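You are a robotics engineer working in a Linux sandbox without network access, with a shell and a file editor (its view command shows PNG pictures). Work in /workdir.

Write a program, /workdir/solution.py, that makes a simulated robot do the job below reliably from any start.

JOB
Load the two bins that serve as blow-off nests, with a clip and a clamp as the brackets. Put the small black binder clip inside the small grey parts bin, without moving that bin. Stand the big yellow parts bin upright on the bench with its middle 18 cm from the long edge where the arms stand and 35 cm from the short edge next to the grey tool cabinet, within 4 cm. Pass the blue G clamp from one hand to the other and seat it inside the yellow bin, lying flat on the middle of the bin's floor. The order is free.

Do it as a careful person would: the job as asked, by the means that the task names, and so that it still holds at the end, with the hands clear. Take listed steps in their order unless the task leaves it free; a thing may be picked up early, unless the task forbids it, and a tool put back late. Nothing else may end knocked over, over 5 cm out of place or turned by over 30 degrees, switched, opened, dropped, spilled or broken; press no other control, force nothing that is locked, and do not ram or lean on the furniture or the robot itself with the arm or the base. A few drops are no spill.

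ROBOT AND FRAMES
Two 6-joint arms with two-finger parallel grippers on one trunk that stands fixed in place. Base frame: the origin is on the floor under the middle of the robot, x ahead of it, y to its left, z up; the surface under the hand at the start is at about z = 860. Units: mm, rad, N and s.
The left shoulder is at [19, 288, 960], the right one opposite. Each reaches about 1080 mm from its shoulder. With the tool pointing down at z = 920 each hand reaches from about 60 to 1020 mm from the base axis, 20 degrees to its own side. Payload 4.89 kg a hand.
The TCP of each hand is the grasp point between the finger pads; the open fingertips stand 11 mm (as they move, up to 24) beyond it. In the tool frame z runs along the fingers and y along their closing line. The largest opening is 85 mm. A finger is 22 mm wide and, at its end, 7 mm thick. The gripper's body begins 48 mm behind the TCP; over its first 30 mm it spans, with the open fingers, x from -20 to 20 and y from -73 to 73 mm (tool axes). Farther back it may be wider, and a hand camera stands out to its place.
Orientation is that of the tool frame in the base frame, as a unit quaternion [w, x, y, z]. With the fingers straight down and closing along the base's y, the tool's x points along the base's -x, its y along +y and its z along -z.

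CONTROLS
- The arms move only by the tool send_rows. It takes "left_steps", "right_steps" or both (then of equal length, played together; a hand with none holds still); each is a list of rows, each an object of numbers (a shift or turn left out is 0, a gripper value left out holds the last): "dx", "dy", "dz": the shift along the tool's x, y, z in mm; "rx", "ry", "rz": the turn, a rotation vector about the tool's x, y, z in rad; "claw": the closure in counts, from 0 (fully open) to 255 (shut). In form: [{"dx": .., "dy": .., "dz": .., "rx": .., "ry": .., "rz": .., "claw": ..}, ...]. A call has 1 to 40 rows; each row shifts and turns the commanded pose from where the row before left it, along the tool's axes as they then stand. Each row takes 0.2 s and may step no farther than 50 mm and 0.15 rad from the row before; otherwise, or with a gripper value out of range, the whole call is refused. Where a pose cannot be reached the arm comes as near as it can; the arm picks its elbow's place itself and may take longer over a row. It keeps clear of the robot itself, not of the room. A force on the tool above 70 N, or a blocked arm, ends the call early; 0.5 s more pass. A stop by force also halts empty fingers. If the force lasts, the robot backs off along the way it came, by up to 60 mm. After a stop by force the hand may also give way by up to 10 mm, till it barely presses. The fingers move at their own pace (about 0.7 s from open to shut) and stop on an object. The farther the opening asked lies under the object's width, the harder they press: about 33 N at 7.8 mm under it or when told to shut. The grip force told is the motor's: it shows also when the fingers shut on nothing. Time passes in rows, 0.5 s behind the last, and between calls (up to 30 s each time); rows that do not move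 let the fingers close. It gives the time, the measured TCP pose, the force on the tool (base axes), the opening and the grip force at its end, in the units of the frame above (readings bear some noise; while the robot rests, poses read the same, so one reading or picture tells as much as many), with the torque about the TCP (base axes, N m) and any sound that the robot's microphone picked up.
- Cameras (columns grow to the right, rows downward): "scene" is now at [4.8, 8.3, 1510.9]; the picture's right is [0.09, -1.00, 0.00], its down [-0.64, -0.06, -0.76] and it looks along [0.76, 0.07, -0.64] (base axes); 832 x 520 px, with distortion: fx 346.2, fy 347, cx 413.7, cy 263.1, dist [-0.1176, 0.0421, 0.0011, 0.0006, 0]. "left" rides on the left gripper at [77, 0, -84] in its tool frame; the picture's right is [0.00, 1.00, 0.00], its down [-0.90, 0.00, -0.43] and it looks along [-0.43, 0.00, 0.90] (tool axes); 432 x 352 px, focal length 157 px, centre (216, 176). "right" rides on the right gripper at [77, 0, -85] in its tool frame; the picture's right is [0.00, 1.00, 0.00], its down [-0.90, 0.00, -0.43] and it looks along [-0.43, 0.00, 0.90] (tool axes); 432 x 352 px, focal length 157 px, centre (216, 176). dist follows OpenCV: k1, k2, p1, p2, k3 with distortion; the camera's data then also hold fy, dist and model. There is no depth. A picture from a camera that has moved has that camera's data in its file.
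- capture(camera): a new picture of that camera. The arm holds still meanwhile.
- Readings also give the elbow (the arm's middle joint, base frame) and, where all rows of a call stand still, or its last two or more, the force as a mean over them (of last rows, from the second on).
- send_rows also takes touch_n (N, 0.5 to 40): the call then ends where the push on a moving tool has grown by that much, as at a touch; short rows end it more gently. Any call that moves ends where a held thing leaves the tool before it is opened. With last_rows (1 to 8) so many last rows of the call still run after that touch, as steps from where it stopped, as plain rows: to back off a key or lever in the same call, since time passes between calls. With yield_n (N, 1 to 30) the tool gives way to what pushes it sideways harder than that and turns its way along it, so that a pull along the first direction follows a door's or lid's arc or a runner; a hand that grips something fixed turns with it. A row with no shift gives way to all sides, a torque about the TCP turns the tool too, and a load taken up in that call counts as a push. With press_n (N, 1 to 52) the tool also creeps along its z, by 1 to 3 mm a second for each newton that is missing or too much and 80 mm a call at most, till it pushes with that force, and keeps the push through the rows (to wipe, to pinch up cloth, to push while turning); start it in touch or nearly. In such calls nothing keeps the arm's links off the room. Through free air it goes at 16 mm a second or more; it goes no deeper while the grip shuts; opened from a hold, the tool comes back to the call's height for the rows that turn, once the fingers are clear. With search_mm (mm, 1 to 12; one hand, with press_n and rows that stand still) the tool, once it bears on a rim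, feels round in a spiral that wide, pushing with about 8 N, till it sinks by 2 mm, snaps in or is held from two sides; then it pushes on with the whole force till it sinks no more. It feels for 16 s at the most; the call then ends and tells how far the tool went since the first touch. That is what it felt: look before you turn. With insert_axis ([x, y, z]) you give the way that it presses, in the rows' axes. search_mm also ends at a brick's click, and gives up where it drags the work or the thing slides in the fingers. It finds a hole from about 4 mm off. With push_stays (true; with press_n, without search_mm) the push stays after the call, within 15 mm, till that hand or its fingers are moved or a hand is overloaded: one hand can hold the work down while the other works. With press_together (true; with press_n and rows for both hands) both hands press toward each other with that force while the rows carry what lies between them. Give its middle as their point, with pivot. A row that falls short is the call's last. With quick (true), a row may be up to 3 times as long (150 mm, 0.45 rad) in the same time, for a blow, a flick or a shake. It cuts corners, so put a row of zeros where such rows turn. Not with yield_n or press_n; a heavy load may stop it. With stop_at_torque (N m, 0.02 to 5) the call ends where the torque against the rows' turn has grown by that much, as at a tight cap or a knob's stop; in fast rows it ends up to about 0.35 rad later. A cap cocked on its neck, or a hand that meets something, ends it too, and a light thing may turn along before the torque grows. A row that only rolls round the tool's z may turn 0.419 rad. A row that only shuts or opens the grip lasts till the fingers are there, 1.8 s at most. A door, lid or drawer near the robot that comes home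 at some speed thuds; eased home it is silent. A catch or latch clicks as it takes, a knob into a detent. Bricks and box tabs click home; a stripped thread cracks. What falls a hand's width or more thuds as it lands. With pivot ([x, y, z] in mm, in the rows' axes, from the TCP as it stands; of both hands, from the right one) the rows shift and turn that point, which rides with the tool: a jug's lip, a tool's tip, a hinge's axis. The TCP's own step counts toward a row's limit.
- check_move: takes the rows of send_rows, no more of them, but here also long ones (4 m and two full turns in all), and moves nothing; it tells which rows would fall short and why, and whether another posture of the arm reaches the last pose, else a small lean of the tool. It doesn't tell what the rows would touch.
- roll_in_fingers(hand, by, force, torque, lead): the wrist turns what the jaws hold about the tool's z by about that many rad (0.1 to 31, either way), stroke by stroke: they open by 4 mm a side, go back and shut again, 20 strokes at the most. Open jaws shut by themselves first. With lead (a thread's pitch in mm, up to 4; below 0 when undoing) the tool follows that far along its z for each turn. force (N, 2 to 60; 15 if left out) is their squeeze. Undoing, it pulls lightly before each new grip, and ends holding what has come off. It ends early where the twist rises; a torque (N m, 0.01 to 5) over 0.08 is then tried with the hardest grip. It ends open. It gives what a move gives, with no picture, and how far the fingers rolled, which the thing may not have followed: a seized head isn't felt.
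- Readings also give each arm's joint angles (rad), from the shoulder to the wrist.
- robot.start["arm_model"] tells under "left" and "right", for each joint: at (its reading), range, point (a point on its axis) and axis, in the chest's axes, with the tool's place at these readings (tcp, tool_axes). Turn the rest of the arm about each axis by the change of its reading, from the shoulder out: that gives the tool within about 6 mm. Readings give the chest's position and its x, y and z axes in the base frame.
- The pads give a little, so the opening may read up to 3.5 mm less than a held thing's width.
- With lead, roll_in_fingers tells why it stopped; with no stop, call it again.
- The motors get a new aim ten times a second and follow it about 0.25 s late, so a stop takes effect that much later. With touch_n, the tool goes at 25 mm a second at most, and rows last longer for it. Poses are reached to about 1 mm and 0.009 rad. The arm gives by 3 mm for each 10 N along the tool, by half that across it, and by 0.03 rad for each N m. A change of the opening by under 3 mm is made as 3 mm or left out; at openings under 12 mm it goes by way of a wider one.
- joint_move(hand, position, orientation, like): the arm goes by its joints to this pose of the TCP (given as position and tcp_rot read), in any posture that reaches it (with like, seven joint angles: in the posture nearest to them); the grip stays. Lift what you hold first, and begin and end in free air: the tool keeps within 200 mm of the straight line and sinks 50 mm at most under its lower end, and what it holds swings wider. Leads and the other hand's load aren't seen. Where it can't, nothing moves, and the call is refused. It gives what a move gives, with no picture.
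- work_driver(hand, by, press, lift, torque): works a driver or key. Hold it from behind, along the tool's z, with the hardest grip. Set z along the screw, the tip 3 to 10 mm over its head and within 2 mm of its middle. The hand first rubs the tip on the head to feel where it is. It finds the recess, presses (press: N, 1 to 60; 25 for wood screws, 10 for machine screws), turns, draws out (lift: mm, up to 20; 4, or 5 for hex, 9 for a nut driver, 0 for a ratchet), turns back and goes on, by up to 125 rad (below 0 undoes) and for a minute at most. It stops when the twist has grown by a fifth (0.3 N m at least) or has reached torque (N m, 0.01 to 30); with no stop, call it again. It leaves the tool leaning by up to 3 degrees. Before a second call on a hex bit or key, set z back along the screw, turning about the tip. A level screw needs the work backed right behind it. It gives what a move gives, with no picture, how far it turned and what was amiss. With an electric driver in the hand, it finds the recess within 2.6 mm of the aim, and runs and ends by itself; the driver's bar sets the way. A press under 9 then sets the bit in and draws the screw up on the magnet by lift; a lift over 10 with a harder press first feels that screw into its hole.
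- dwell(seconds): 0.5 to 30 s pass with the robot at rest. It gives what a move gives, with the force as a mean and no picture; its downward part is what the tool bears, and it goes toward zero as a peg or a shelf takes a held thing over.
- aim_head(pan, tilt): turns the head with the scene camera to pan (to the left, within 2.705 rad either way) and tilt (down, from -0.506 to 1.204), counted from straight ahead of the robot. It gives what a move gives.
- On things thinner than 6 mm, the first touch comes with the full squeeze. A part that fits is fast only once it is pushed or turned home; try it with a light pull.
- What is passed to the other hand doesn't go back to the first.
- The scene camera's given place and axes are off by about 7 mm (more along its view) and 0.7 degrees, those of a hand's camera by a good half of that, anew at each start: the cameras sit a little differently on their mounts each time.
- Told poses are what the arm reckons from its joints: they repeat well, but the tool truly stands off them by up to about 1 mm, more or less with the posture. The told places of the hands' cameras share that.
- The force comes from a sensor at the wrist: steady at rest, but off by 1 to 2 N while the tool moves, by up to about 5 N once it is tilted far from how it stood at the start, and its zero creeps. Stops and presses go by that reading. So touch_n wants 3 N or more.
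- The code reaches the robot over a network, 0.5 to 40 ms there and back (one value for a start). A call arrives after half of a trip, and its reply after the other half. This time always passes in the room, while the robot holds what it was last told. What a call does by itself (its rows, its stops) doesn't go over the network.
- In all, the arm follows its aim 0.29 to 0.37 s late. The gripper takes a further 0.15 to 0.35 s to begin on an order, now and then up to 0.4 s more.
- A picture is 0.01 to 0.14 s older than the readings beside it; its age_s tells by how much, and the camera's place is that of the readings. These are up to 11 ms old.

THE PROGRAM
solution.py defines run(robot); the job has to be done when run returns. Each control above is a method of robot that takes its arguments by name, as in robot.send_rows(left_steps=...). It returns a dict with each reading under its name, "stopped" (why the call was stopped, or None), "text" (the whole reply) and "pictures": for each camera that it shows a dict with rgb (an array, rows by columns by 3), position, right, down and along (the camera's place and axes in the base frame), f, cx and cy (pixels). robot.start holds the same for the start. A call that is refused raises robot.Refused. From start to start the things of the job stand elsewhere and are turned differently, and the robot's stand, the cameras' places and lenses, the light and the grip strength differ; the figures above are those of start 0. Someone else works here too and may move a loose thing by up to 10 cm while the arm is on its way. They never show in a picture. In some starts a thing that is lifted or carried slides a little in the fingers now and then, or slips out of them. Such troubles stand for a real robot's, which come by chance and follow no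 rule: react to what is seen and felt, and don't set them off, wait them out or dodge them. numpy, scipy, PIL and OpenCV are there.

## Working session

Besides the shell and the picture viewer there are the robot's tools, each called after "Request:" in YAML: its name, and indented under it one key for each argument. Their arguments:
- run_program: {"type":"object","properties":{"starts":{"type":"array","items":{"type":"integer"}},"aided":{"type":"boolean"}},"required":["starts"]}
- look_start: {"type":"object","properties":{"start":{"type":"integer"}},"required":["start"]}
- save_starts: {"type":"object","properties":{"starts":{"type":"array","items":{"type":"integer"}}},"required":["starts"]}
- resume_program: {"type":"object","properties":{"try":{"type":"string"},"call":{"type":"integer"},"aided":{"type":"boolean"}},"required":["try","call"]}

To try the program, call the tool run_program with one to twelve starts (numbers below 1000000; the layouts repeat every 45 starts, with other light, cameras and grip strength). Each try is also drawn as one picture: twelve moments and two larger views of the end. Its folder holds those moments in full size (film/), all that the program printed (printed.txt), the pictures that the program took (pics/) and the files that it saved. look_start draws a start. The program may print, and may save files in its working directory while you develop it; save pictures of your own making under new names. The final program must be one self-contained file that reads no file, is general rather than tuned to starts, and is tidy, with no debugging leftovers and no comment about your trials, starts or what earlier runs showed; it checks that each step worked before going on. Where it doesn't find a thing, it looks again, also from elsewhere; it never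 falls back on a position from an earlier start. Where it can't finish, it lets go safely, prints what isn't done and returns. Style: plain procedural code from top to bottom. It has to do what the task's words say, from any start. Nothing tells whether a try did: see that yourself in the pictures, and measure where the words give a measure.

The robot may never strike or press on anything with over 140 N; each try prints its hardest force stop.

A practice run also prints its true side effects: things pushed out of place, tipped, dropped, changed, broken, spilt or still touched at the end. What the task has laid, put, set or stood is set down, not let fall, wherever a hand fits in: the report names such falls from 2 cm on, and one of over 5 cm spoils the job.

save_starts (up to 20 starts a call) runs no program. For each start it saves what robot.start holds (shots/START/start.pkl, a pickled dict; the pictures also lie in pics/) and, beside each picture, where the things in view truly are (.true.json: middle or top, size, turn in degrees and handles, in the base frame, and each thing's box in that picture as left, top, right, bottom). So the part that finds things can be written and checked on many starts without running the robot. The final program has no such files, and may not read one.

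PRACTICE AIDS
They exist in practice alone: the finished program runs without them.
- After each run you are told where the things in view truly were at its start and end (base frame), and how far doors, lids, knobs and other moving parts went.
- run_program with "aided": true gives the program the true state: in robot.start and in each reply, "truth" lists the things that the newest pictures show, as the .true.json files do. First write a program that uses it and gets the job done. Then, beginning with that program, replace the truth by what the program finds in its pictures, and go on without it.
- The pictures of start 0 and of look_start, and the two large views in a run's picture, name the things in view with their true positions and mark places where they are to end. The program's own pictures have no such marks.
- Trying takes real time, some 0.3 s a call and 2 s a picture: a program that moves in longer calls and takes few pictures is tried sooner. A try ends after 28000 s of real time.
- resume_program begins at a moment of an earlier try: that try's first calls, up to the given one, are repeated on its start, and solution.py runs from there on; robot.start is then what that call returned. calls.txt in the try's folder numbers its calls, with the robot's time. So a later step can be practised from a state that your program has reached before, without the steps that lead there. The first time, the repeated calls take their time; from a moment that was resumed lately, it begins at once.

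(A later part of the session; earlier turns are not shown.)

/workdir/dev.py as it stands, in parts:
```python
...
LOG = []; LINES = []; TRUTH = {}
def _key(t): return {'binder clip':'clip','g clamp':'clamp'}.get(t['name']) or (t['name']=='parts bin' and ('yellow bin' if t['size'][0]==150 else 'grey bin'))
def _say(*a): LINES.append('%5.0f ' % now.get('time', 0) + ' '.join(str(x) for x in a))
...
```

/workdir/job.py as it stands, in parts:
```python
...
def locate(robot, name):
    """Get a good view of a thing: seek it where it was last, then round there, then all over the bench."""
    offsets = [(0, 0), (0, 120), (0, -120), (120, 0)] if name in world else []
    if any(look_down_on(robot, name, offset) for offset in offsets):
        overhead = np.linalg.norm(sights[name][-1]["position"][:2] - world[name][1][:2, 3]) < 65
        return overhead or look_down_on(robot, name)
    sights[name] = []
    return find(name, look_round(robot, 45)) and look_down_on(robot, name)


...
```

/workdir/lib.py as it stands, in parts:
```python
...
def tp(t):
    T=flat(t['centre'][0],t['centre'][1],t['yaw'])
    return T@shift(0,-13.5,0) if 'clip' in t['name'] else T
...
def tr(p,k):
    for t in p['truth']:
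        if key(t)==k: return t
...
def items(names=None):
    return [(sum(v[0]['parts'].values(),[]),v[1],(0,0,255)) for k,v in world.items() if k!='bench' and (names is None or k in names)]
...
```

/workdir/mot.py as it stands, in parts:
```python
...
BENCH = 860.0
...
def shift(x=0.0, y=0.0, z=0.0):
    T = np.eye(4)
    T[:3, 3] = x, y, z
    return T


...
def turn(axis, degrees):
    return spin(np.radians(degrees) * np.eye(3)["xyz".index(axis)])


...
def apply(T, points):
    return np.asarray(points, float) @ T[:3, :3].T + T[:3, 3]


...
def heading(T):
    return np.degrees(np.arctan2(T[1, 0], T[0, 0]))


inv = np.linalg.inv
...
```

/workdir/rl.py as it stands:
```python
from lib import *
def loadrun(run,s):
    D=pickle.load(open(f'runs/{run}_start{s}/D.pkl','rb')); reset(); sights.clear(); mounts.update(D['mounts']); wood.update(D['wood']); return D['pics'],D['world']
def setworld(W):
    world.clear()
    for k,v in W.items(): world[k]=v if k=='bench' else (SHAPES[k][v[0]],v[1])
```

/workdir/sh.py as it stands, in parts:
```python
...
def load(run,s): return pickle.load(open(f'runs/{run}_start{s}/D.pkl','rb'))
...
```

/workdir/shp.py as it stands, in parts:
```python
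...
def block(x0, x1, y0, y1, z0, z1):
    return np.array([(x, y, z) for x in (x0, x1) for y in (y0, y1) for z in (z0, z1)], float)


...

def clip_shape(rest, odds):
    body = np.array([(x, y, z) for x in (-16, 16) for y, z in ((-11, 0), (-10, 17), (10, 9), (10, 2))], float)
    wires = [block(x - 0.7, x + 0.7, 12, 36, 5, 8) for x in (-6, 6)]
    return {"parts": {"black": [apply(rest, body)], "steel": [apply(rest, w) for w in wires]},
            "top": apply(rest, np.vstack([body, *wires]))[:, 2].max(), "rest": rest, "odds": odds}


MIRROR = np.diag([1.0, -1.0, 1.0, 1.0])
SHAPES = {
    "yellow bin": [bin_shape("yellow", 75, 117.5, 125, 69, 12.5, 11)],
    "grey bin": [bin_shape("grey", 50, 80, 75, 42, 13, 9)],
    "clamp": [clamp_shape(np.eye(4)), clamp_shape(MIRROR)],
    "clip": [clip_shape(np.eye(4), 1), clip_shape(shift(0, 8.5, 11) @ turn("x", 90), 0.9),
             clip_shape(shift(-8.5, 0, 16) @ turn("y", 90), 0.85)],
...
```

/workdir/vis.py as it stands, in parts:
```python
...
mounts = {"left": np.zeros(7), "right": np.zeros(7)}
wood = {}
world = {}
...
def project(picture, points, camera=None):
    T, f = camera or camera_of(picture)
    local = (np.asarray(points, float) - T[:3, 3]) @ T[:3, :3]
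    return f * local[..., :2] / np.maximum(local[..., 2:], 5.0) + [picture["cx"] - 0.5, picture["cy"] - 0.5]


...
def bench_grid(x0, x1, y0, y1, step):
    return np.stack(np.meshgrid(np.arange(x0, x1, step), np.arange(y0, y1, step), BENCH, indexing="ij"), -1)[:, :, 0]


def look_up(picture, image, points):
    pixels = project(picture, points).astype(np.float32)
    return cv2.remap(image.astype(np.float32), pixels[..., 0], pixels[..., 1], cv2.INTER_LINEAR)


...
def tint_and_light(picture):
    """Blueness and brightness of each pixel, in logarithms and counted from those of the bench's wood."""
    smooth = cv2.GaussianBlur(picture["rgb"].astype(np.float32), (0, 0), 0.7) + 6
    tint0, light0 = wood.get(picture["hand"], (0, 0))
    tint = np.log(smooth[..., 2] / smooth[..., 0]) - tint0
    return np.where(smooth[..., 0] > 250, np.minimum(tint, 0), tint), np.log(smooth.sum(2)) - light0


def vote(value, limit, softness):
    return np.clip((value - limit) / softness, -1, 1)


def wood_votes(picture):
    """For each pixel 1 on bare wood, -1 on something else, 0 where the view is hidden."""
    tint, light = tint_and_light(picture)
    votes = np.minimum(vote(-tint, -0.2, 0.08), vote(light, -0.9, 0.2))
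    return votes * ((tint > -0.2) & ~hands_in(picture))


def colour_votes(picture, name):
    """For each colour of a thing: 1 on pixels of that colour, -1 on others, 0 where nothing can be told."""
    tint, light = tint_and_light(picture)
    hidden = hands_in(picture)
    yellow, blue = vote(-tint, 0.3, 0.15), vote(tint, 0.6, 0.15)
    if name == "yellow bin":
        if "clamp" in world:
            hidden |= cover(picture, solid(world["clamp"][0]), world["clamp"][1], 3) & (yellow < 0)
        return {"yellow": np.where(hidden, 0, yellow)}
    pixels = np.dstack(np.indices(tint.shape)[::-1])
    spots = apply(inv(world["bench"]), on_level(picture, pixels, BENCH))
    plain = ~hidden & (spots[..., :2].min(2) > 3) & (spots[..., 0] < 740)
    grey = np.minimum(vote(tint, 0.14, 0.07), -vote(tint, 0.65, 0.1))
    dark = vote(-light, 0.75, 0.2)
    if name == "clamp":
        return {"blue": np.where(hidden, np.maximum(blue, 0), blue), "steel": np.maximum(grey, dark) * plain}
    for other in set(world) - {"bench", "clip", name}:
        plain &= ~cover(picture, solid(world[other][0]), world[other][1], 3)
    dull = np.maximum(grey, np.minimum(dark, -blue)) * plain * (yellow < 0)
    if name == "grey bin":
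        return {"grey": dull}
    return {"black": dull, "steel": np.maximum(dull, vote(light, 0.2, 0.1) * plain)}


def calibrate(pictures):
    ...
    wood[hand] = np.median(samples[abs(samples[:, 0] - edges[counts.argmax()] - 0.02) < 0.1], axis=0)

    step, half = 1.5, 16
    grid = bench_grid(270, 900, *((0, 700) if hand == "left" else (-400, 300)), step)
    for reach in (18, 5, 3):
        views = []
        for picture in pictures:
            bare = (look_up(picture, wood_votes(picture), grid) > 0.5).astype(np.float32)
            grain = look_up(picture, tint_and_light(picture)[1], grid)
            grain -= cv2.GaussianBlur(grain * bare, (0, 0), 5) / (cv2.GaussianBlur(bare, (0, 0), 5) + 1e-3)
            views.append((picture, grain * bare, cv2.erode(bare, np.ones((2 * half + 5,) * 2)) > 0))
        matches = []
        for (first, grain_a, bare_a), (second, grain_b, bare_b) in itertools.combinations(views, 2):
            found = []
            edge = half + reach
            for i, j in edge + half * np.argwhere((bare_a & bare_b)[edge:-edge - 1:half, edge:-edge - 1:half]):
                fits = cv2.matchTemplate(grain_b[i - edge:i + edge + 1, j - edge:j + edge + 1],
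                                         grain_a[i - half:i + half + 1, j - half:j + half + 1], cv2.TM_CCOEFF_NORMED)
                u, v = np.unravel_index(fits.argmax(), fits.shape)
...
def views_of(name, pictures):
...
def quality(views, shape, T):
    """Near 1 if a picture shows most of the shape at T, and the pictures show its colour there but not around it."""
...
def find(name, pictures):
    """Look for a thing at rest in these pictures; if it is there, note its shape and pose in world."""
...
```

View /workdir/runs/013_start4/film.png

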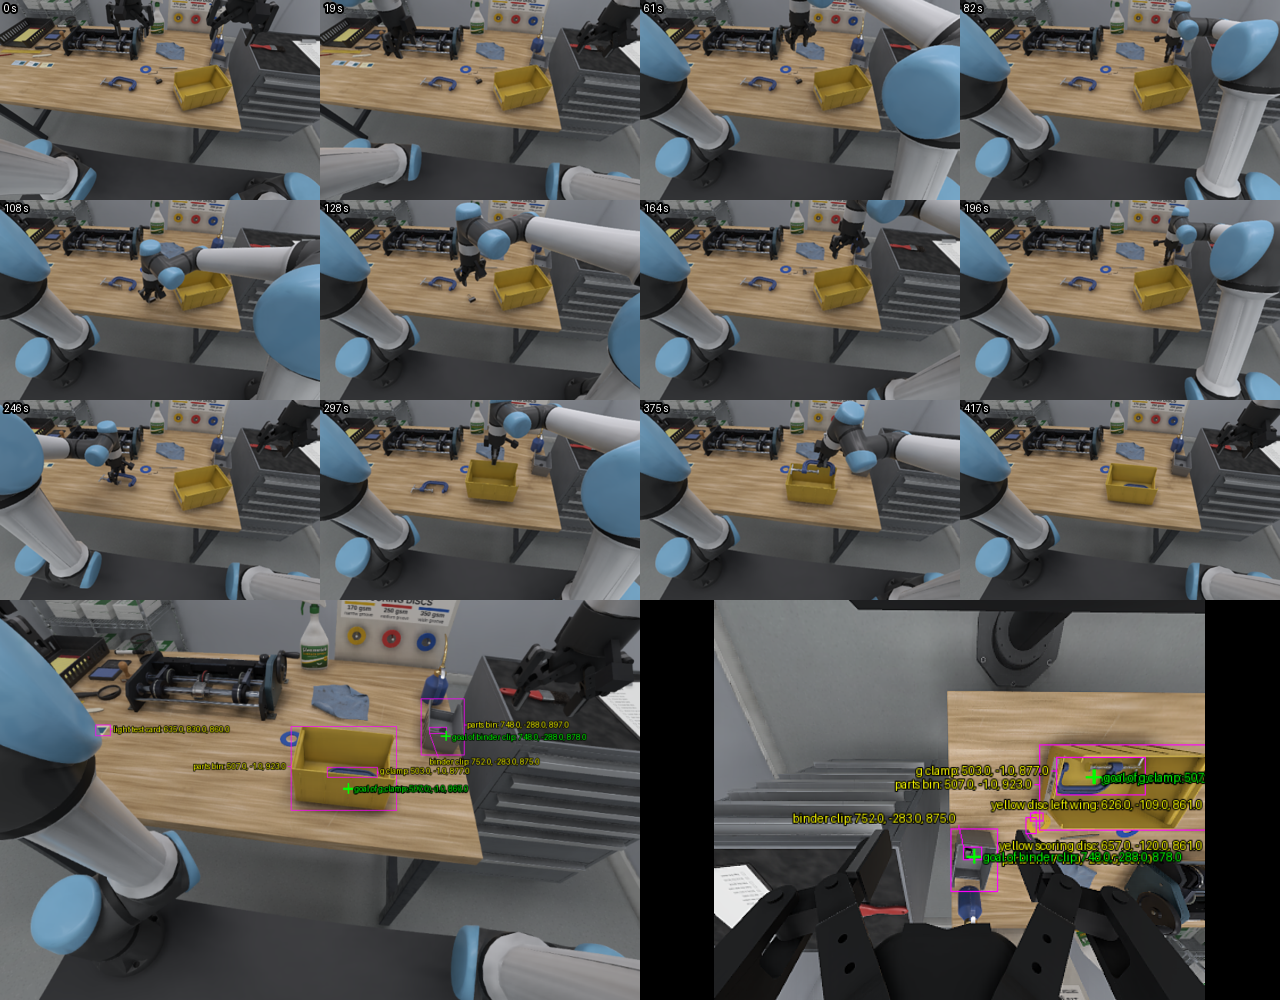

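```bash
cd /workdir && cat > q1.py <<'E'
from rl import *
import glob
tiles=[]
for run,ss in (('013',[4,6,9,10,11,15,16,18,20,21,22,23]),):
  for s in ss:
    P,W=loadrun(run,s)
    p=P[8]; t=tr(p,'grey bin'); T=tp(t)
    g=bench_grid(-50,50,-80,80,0.5)
    pts=apply(T@shift(z=5-BENCH),g)
    im=np.dstack([look_up(p,p['rgb'][...,c],pts) for c in (2,1,0)])
    im=np.clip(im*140/np.median(im),0,255).astype('uint8')
    im=np.ascontiguousarray(np.rot90(im)); cv2.putText(im,str(s),(5,15),0,0.5,(0,0,255)); tiles.append(im)
cv2.imwrite('o1.png',np.vstack([np.hstack(tiles[:6]),np.hstack(tiles[6:])]))
tiles=[]
for s,ns in ((4,(9,10,11,15,16,17)),(6,(9,10,13,14,15,16))):
    P,W=loadrun('013',s)
    for n in ns:
        p=P[n]; t=tr(p,'clip')
        if t is None: tiles.append(np.zeros((200,200,3),'uint8')); continue
        c=project(p,t['centre']); d=np.linalg.norm(p['position']-np.array(t['centre'])); r=int(60*157/d)
        im=cv2.getRectSubPix(bgr(p),(2*r,2*r),tuple(map(float,c))); tiles.append(cv2.resize(im,(200,200),interpolation=cv2.INTER_CUBIC))
cv2.imwrite('o2.png',np.vstack([np.hstack(tiles[:6]),np.hstack(tiles[6:])]))
a,b=cv2.imread('o1.png'),cv2.imread('o2.png'); cv2.imwrite('o.png',np.vstack([a,b]))
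E
python3 q1.py; cut -c1-170 runs/013_start6/log.txt | sed -n 5,30p
```

```text
   33 find clip True pics[5, 6, 7] v0 (573,156,860|-155) q0.65 err(-0.2,0.1,-151.0) tilt0 
   58 move right to (735,-260,1105|180) off [ 0.1  0.  -3.5] 1deg w85.2 F[-0.4, -0.3, -0.2]  
   58 find grey bin True pics[8] v0 (697,-257,860|-87) q0.99 err(-0.7,-1.1,0.1) tilt0 
   58 marks_on_grey_floor 51 
   62 find clip True pics[9] v0 (571,163,860|-112) q0.89 err(-3.0,7.1,-107.8) tilt0 
   62 best_grip right clip (0,0,25|-90) lean[-0. -0.] held32 open54 
   66 still_there clip False pics[10] 
   66 pick right clip False w54.4 
   71 find grey bin True pics[8, 11] v0 (697,-257,860|-87) q1.00 err(-0.8,-1.0,-0.1) tilt0 
   71 marks_on_grey_floor 58 
   73 find yellow bin True pics[12] v0 (516,-219,860|179) q0.97 err(0.4,-1.9,0.7) tilt0 
   76 find clip True pics[10, 13] v0 (573,157,860|-2) q0.95 err(-0.5,1.5,2.2) tilt0 
   76 best_grip right clip (0,0,25|-90) lean[-0. -0.] held32 open54 
   83 still_there clip True pics[10, 13, 14] v0 (573,156,860|-3) q0.85 err(0.1,0.7,1.5) tilt0 
   88 still_there clip False pics[15] 
   88 pick right clip False w54.4 
   93 find grey bin True pics[8, 11, 16] v0 (697,-257,860|-87) q1.00 err(-0.7,-1.0,-0.1) tilt0 
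   93 marks_on_grey_floor 47 
   96 find yellow bin True pics[12, 17] v0 (516,-219,860|179) q0.97 err(0.1,-1.9,0.7) tilt0 
   99 find clip True pics[18] v1 (582,222,860|177) q0.97 err(-2.4,1.3,-178.2) tilt0 
  106 find clip True pics[18, 19] v1 (582,221,860|175) q0.88 err(-1.6,0.8,179.8) tilt0 
  106 best_grip right clip (0,0,25|90) lean[-0. -0.] held32 open54 
  117 still_there clip True pics[18, 19, 20] v1 (582,221,860|180) q0.95 err(-1.5,0.2,-175.2) tilt0 
  122 still_there clip True pics[19, 20, 21] v1 (582,219,860|179) q0.97 err(-1.3,-1.5,-175.8) tilt0 
  128 pick right clip True w32.0 
  128 route (583,220,917|-91) (737,-141,917|93) (737,-141,995|93) (693,-258,995|93) 
```

View /workdir/o.png

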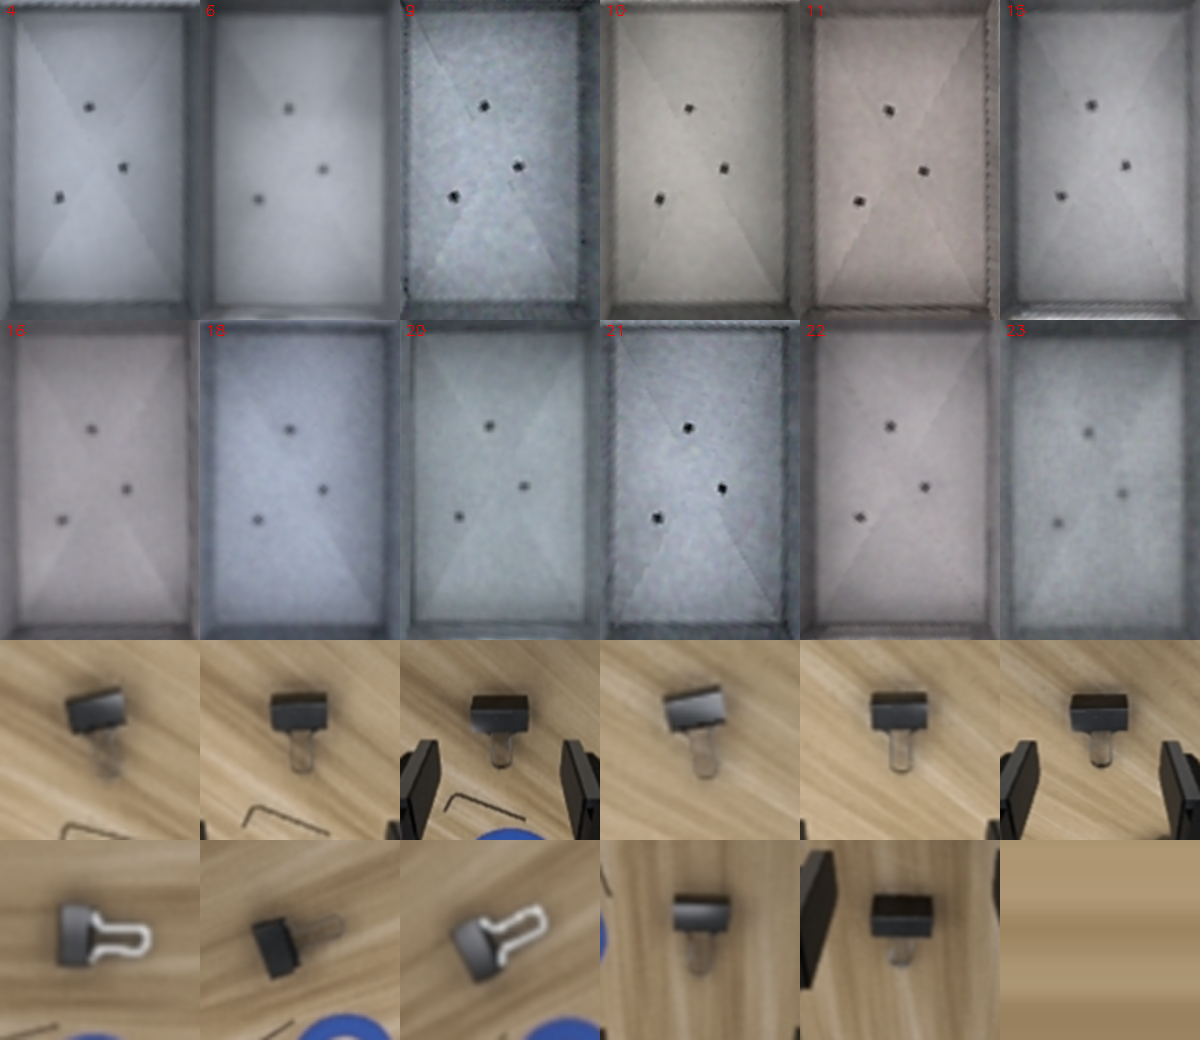

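```bash
cd /workdir && cat > q2.py <<'E'
from rl import *
import sys
tiles=[]
def floor(p,lab,z=5):
    t=tr(p,'grey bin'); T=tp(t)
    g=bench_grid(-50,50,-80,80,0.5)
    pts=apply(T@shift(z=z-BENCH),g)
    im=np.dstack([look_up(p,p['rgb'][...,c],pts) for c in (2,1,0)])
    im=np.clip(im*140/np.median(im),0,255).astype('uint8')
    im=np.ascontiguousarray(np.rot90(im)); cv2.putText(im,lab,(5,15),0,0.5,(0,0,255)); return im
P,W=loadrun('013',4)
for n in (8,12,13,18,23,24): tiles.append(floor(P[n],'4:%d'%n))
import re
for s in (6,9,10,11,15,16,18,20,21,22,23,):
    P,W=loadrun('013',s)
    n=[int(re.search(r'(\d+)\]',l)[1]) for l in open(f'runs/013_start{s}/log.txt') if 'find grey bin' in l][-1]
    tiles.append(floor(P[n],'%d:%d'%(s,n)))
tiles.append(tiles[0]*0)
cv2.imwrite('o.png',np.vstack([np.hstack(tiles[i:i+6]) for i in (0,6,12)]))
E
python3 q2.py
```

```text
(no output)
```

View /workdir/o.png

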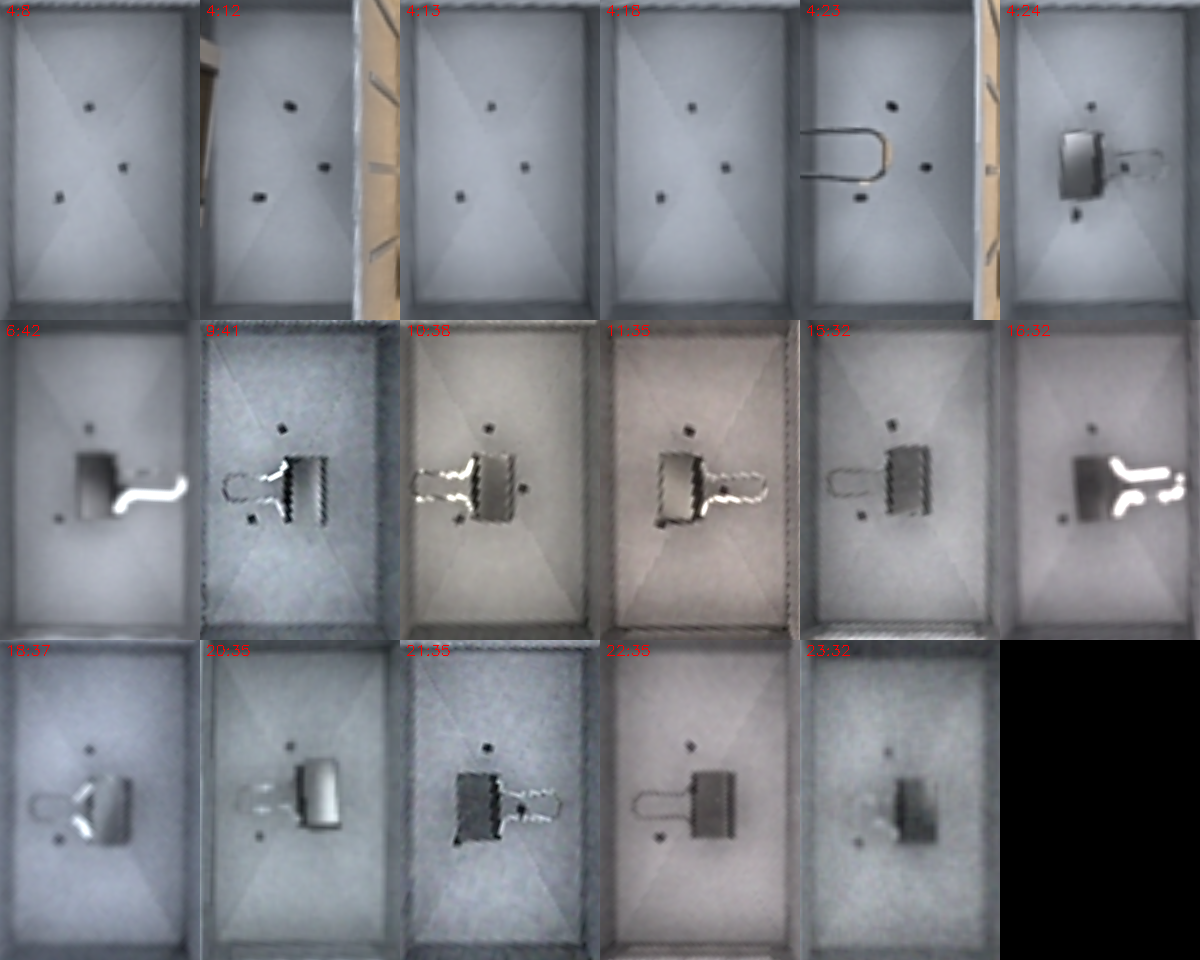

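```bash
cd /workdir
cat > q3.py <<'E'
from rl import *
import glob,re
S=[]
for d in sorted(glob.glob('runs/01[1-3]_start*')):
    run,s=re.search(r'(\d+)_start(\d+)',d).groups()
    P,W=loadrun(run,s)
    seq=[]
    for l in open(d+'/log.txt'):
        m=re.search(r'(find|still_there) clip (\w+) pics\[(.*?)\]',l)
        if m:
            ns=[int(x) for x in m[3].split(',')]; n=ns[-1]
            t=tr(P[n],'clip') or tr(P[ns[0]],'clip')
            if n==7: continue
            S.append(dict(run=run,s=s,kind=m[1],ok=m[2],pics=[P[i] for i in ns],t=t,mounts={k:v.copy() for k,v in mounts.items()},wood=dict(wood),world=P[n]['world'],line=l.strip()))
pickle.dump(S,open('CLIP.pkl','wb'))
print(len(S),[(e['run'],e['s'],e['t']['tilt'],e['t']['centre'][2]) for e in S if e['t'] and e['t']['tilt']>3])
print(sum(e['kind']=='find' for e in S))
tiles=[]
for e in S:
    if e['kind']!='find' or not e['t']: continue
    mounts.update(e['mounts']); p=e['pics'][-1]
    g=bench_grid(-45,45,-45,55,0.75); pts=apply(tp(e['t'])@shift(z=6-BENCH),g)
    im=np.ascontiguousarray(np.rot90(np.dstack([look_up(p,p['rgb'][...,c],pts) for c in (2,1,0)]).astype('uint8')))
    m=re.search(r'v(\d).*err\(.*,(.*?)\)',e['line'])
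    cv2.putText(im,'%s v%s %s'%(e['s'],m[1],m[2]) if m else 'no',(2,12),0,0.4,(0,0,255)); tiles.append(im)
while len(tiles)%10: tiles.append(tiles[0]*0)
cv2.imwrite('o.png',np.vstack([np.hstack(tiles[i:i+10]) for i in range(0,len(tiles),10)]))
E
python3 q3.py; grep -h -A3 "still_there grey bin True" runs/01[1-3]_*/log.txt | grep lower | awk '{print $5}' | tr '\n' ' '
```

```text
109 [('011', '0', 97, 885.0), ('011', '0', 97, 885.0), ('011', '0', 97, 885.0), ('011', '0', 97, 885.0), ('011', '0', 97, 885.0), ('011', '0', 97, 885.0), ('011', '0', 97, 885.0)]
52
-0.4 0.6 0.0 1.5 1.1 1.2 0.6 2.8 -0.5 2.3 0.5 0.4 0.1 -0.5 1.5 0.1 2.0 2.9 0.0 -0.2 
```

View /workdir/o.png

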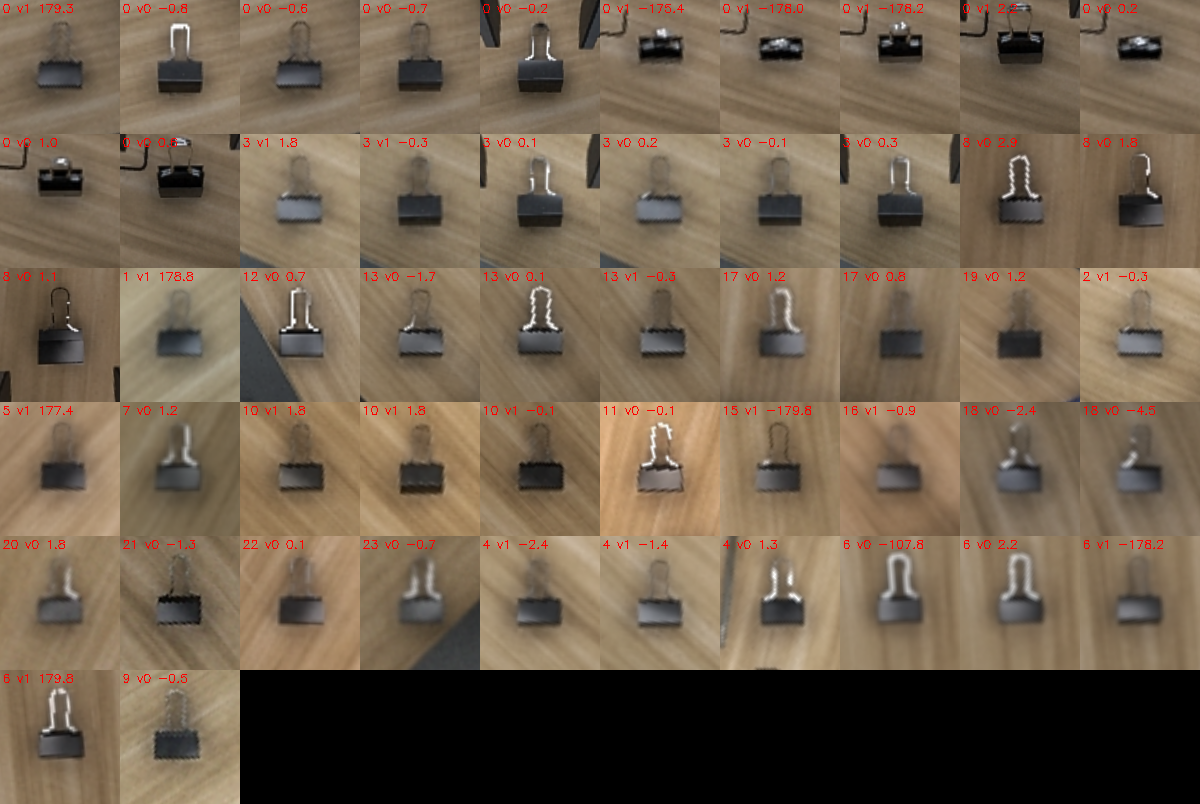

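```bash
cd /workdir && cat > q4.py <<'E'
from rl import *
S=pickle.load(open('CLIP.pkl','rb'))
tiles=[]
for e in [e for e in S if e['kind']=='find' and e['t']][12:]:
    mounts.update(e['mounts']); wood.update(e['wood']); p=e['pics'][-1]
    tint,light=tint_and_light(p)
    bare=(abs(tint)<0.14).astype(np.float32)
    loc=cv2.GaussianBlur(tint*bare,(0,0),8)/(cv2.GaussianBlur(bare,(0,0),8)+1e-3)
    g=bench_grid(-45,45,-45,55,0.75); pts=apply(tp(e['t'])@shift(z=6-BENCH),g)
    im=np.rot90(look_up(p,tint-loc,pts))
    im2=np.rot90(look_up(p,light,pts))
    tiles.append(np.vstack([np.clip(128+im*1000,0,255),np.clip(128+im2*200,0,255)]).astype('uint8'))
while len(tiles)%10: tiles.append(tiles[0]*0)
cv2.imwrite('o.png',np.vstack([np.hstack(tiles[i:i+10]) for i in range(0,len(tiles),10)]))
E
python3 q4.py
```

```text
(no output)
```

View /workdir/o.png

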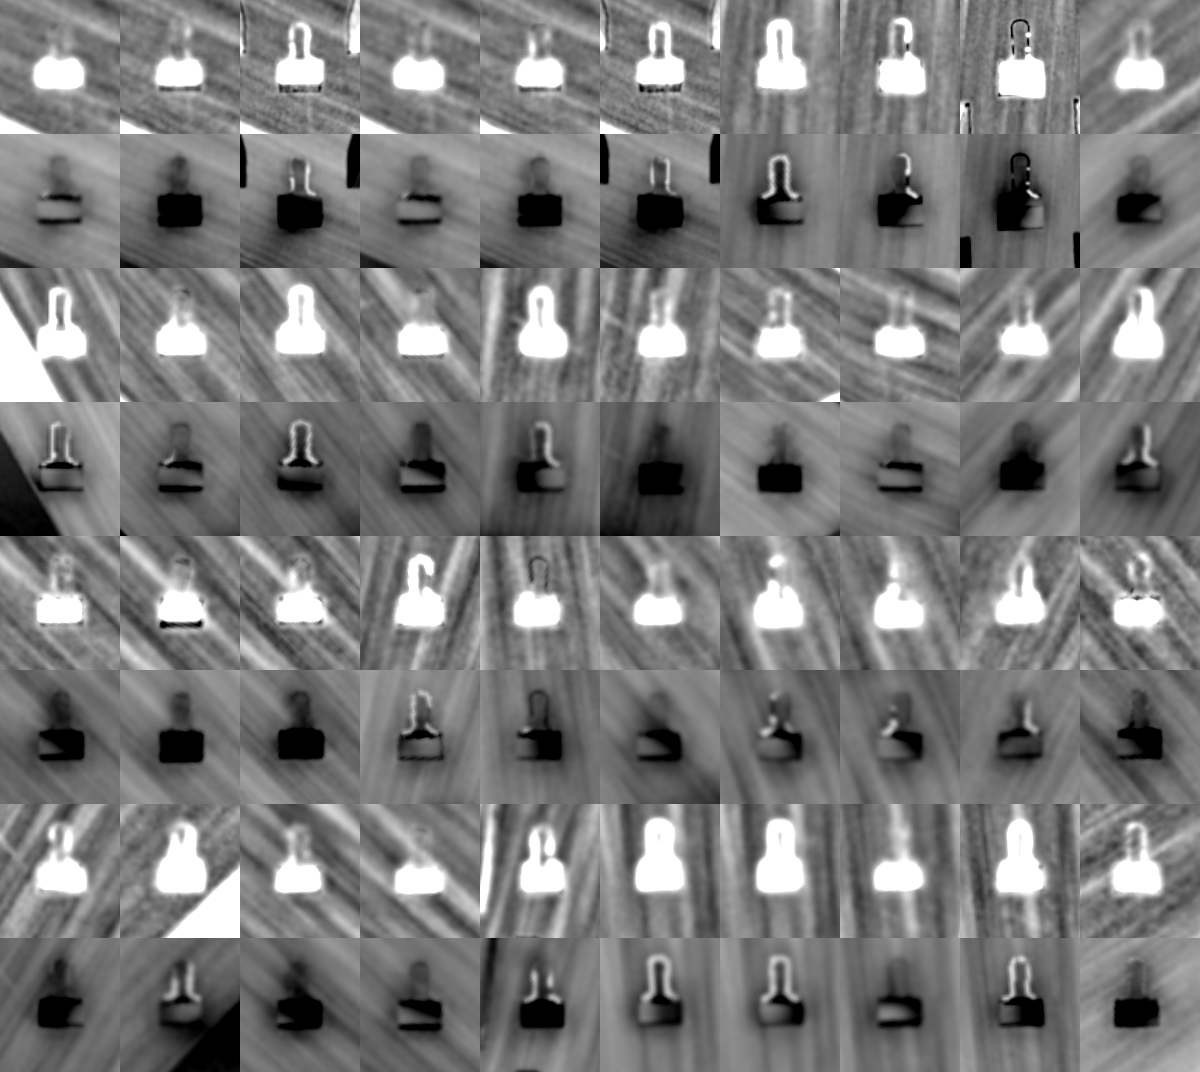

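```bash
cd /workdir && cat > q5.py <<'E'
from rl import *
S=pickle.load(open('CLIP.pkl','rb'))
for k in (0.3,0.5,0.7,1.0):
  A=[];B=[]
  for e in [e for e in S if e['t'] and e['t']['tilt']<5]:
    mounts.update(e['mounts']); wood.update(e['wood']); p=e['pics'][-1]
    tint,light=tint_and_light(p)
    F=tint-k*light
    bare=((abs(tint)<0.14)&(light>-0.6)).astype(np.float32)
    F=F-cv2.GaussianBlur(F*bare,(0,0),8)/(cv2.GaussianBlur(bare,(0,0),8)+1e-3)
    T=tp(e['t'])
    g=bench_grid(-7,7.1,18,36,1)
    A.append(look_up(p,F,apply(T@shift(z=6-BENCH),g)).mean())
    B.append([look_up(p,F,apply(T@turn('z',a)@shift(z=6-BENCH),g+[0,d,0])).mean() for a,d in ((180,0),(90,6),(-90,6))])
  A=np.array(A);B=np.array(B)
  print(k,np.percentile(A,[0,5,20,50,90]).round(3),np.percentile(B[:,0],[10,50,80,95,100]).round(3),np.sort(A-B[:,0])[:6].round(3))
E
python3 q5.py
```

```text
0.3 [0.031 0.038 0.058 0.079 0.139] [-0.004  0.007  0.014  0.024  0.122] [-0.078 -0.016  0.013  0.016  0.019  0.024]
0.5 [0.047 0.062 0.086 0.107 0.147] [-0.002  0.01   0.02   0.035  0.114] [-0.048 -0.016 -0.005  0.025  0.027  0.029]
0.7 [0.042 0.08  0.105 0.132 0.177] [-0.005  0.015  0.029  0.05   0.106] [-0.045 -0.017  0.005  0.022  0.025  0.038]
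1.0 [0.024 0.086 0.131 0.167 0.231] [-0.009  0.019  0.038  0.075  0.112] [-0.089  0.014  0.021  0.025  0.029  0.029]
```

```bash
cd /workdir && python3 - <<'E'
import re
s=open('shp.py').read()
old=s[s.index('def clip_shape'):s.index('MIRROR =')]
new='''def clip_shape(rest, odds, wires="steel"):
    """A binder clip with its body at the origin and its wire handles toward +y, laid down by rest."""
    body = apply(rest, [(x, y, z) for x in (-16, 16) for y, z in ((-11, 0), (-10, 17), (10, 9), (10, 2))])
    handles = apply(rest, block(-6.5, 6.5, 14, 36, 5, 8))
    return {"parts": {"black": [body], wires: [handles]}, "top": max(*body[:, 2], *handles[:, 2]), "odds": odds}


'''
s=s.replace(old,new).replace('turn("x", 90), 0.9)','turn("x", 90), 0.9, "unseen")')
open('shp.py','w').write(s)
s=open('vis.py').read()
s=s.replace('''    return {"black": dull, "steel": np.maximum(dull, vote(light, 0.2, 0.1) * plain)}
''','''    wiry = vote(stands_out(tint - 0.6 * light, (abs(tint) < 0.14) & (light > -0.6), 8), 0.04, 0.04)
    return {"black": np.minimum(dull, vote(-light, -0.1, 0.15)), "steel": wiry * plain, "unseen": 0 * dull}
''')
s=s.replace('''def wood_votes(picture):''','''def stands_out(image, bare, radius):
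    """An image less its mean over the bare wood nearby."""
    sums, weights = (cv2.GaussianBlur(i.astype(np.float32), (0, 0), radius) for i in (image * bare, bare))
    return image - sums / (weights + 1e-3)


def wood_votes(picture):''')
s=s.replace('''            grain = look_up(picture, tint_and_light(picture)[1], grid)
            grain -= cv2.GaussianBlur(grain * bare, (0, 0), 5) / (cv2.GaussianBlur(bare, (0, 0), 5) + 1e-3)
''','''            grain = stands_out(look_up(picture, tint_and_light(picture)[1], grid), bare, 5)
''')
open('vis.py','w').write(s)
E
cat > q6.py <<'E'
from rl import *
import sys
from multiprocessing import Pool
S=pickle.load(open('CLIP.pkl','rb'))
def one(e):
    mounts.update(e['mounts']); wood.update(e['wood']); setworld(e['world']); world.pop('clip')
    r=find('clip',e['pics'][-1:])
    if not r: return e['run'],e['s'],e['kind'],'NOT FOUND'
    v=[i for i,s in enumerate(SHAPES['clip']) if s is world['clip'][0]][0]
    D=inv(tp(e['t']))@world['clip'][1]
    return e['run'],e['s'],e['kind'],v,e['t']['tilt'],round(D[0,3],1),round(D[1,3],1),round(heading(D),1),round(quality(views_of('clip',e['pics'][-1:]),*world['clip']),2)
with Pool(2) as p: R=p.map(one,[e for e in S if e['t']])
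for r in R:
    if len(r)<6 or r[3]!=0 or r[4]>5 or abs(r[7])>5 or max(abs(r[5]),abs(r[6]))>2.5 or r[8]<0.85: print(*r)
A=np.array([r[5:] for r in R if len(r)>6 and r[3]==0 and abs(r[7])<10 and r[4]<5]); print(len(R),len(A),A.mean(0),A.std(0))
E
time python3 q6.py
```

```text
011 0 find 1 97 -0.8 20.0 -178.0 0.92
011 0 find 1 97 -0.1 19.0 178.7 0.89
011 0 find 1 97 -0.4 21.3 -177.8 0.94
011 0 find 0 97 0.1 19.7 1.5 0.95
011 0 find 1 97 -1.0 19.6 -178.2 0.88
011 0 find 1 97 -0.3 20.7 180.0 0.95
011 0 find 0 97 -0.1 19.5 0.4 0.93
012 17 find 0 0 0.3 0.6 7.8 0.91
013 16 still_there 0 0 -1.2 0.6 6.0 0.89
013 4 find 0 0 1.6 0.8 6.5 0.85
013 6 find 0 0 -1.6 1.7 5.3 0.93
013 6 still_there 0 0 0.4 0.8 2.4 0.84
013 6 find 0 0 -2.3 1.7 -1.2 0.84
013 6 find 0 0 -0.9 0.7 5.4 0.89
013 9 find 0 0 -3.0 1.0 1.1 0.96
013 9 still_there 0 0 -2.6 0.8 0.1 0.93
109 102 [-0.10588235 -0.22745098  0.91078431  0.92931373] [0.97113472 0.94880284 2.11423313 0.03206182]
real	0m15.993s
user	0m29.058s
sys	0m1.784s
```

```bash
cd /workdir && cat > q7.py <<'E'
from rl import *
import glob,re
tiles=[]
for d in sorted(glob.glob('runs/01[1-3]_start*')):
    run,s=re.search(r'(\d+)_start(\d+)',d).groups()
    P,W=loadrun(run,s); setworld(P[9]['world'])
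    picture, floor = P[8], bench_grid(-38, 39, -66, 67, 1)
    light = look_up(picture, tint_and_light(picture)[1], apply(world["grey bin"][1] @ shift(z=8 - BENCH), floor)).ravel()
    x, y = floor.reshape(-1, 3)[:, :2].T / 50
    terms = np.c_[x ** 0, x, y, x * y, x ** 2, y ** 2, x ** 4, y ** 4]
    r=least_squares(lambda v: terms @ v - light, np.r_[np.median(light), np.zeros(7)], loss="cauchy", f_scale=0.05).fun.reshape(floor.shape[:2])
    im=np.dstack([np.clip(128-r*400,0,255)]*3).astype('uint8'); im[abs(r)>0.12]=(0,255,255); im[abs(r)>0.2]=(0,0,255)
    im=cv2.resize(np.ascontiguousarray(np.rot90(im)),None,fx=1.8,fy=1.8); cv2.putText(im,s,(2,12),0,0.4,(255,0,0)); tiles.append(im)
while len(tiles)%8: tiles.append(tiles[0]*0)
cv2.imwrite('o.png',np.vstack([np.hstack(tiles[i:i+8]) for i in range(0,len(tiles),8)]))
E
python3 q7.py
```

```text
(no output)
```

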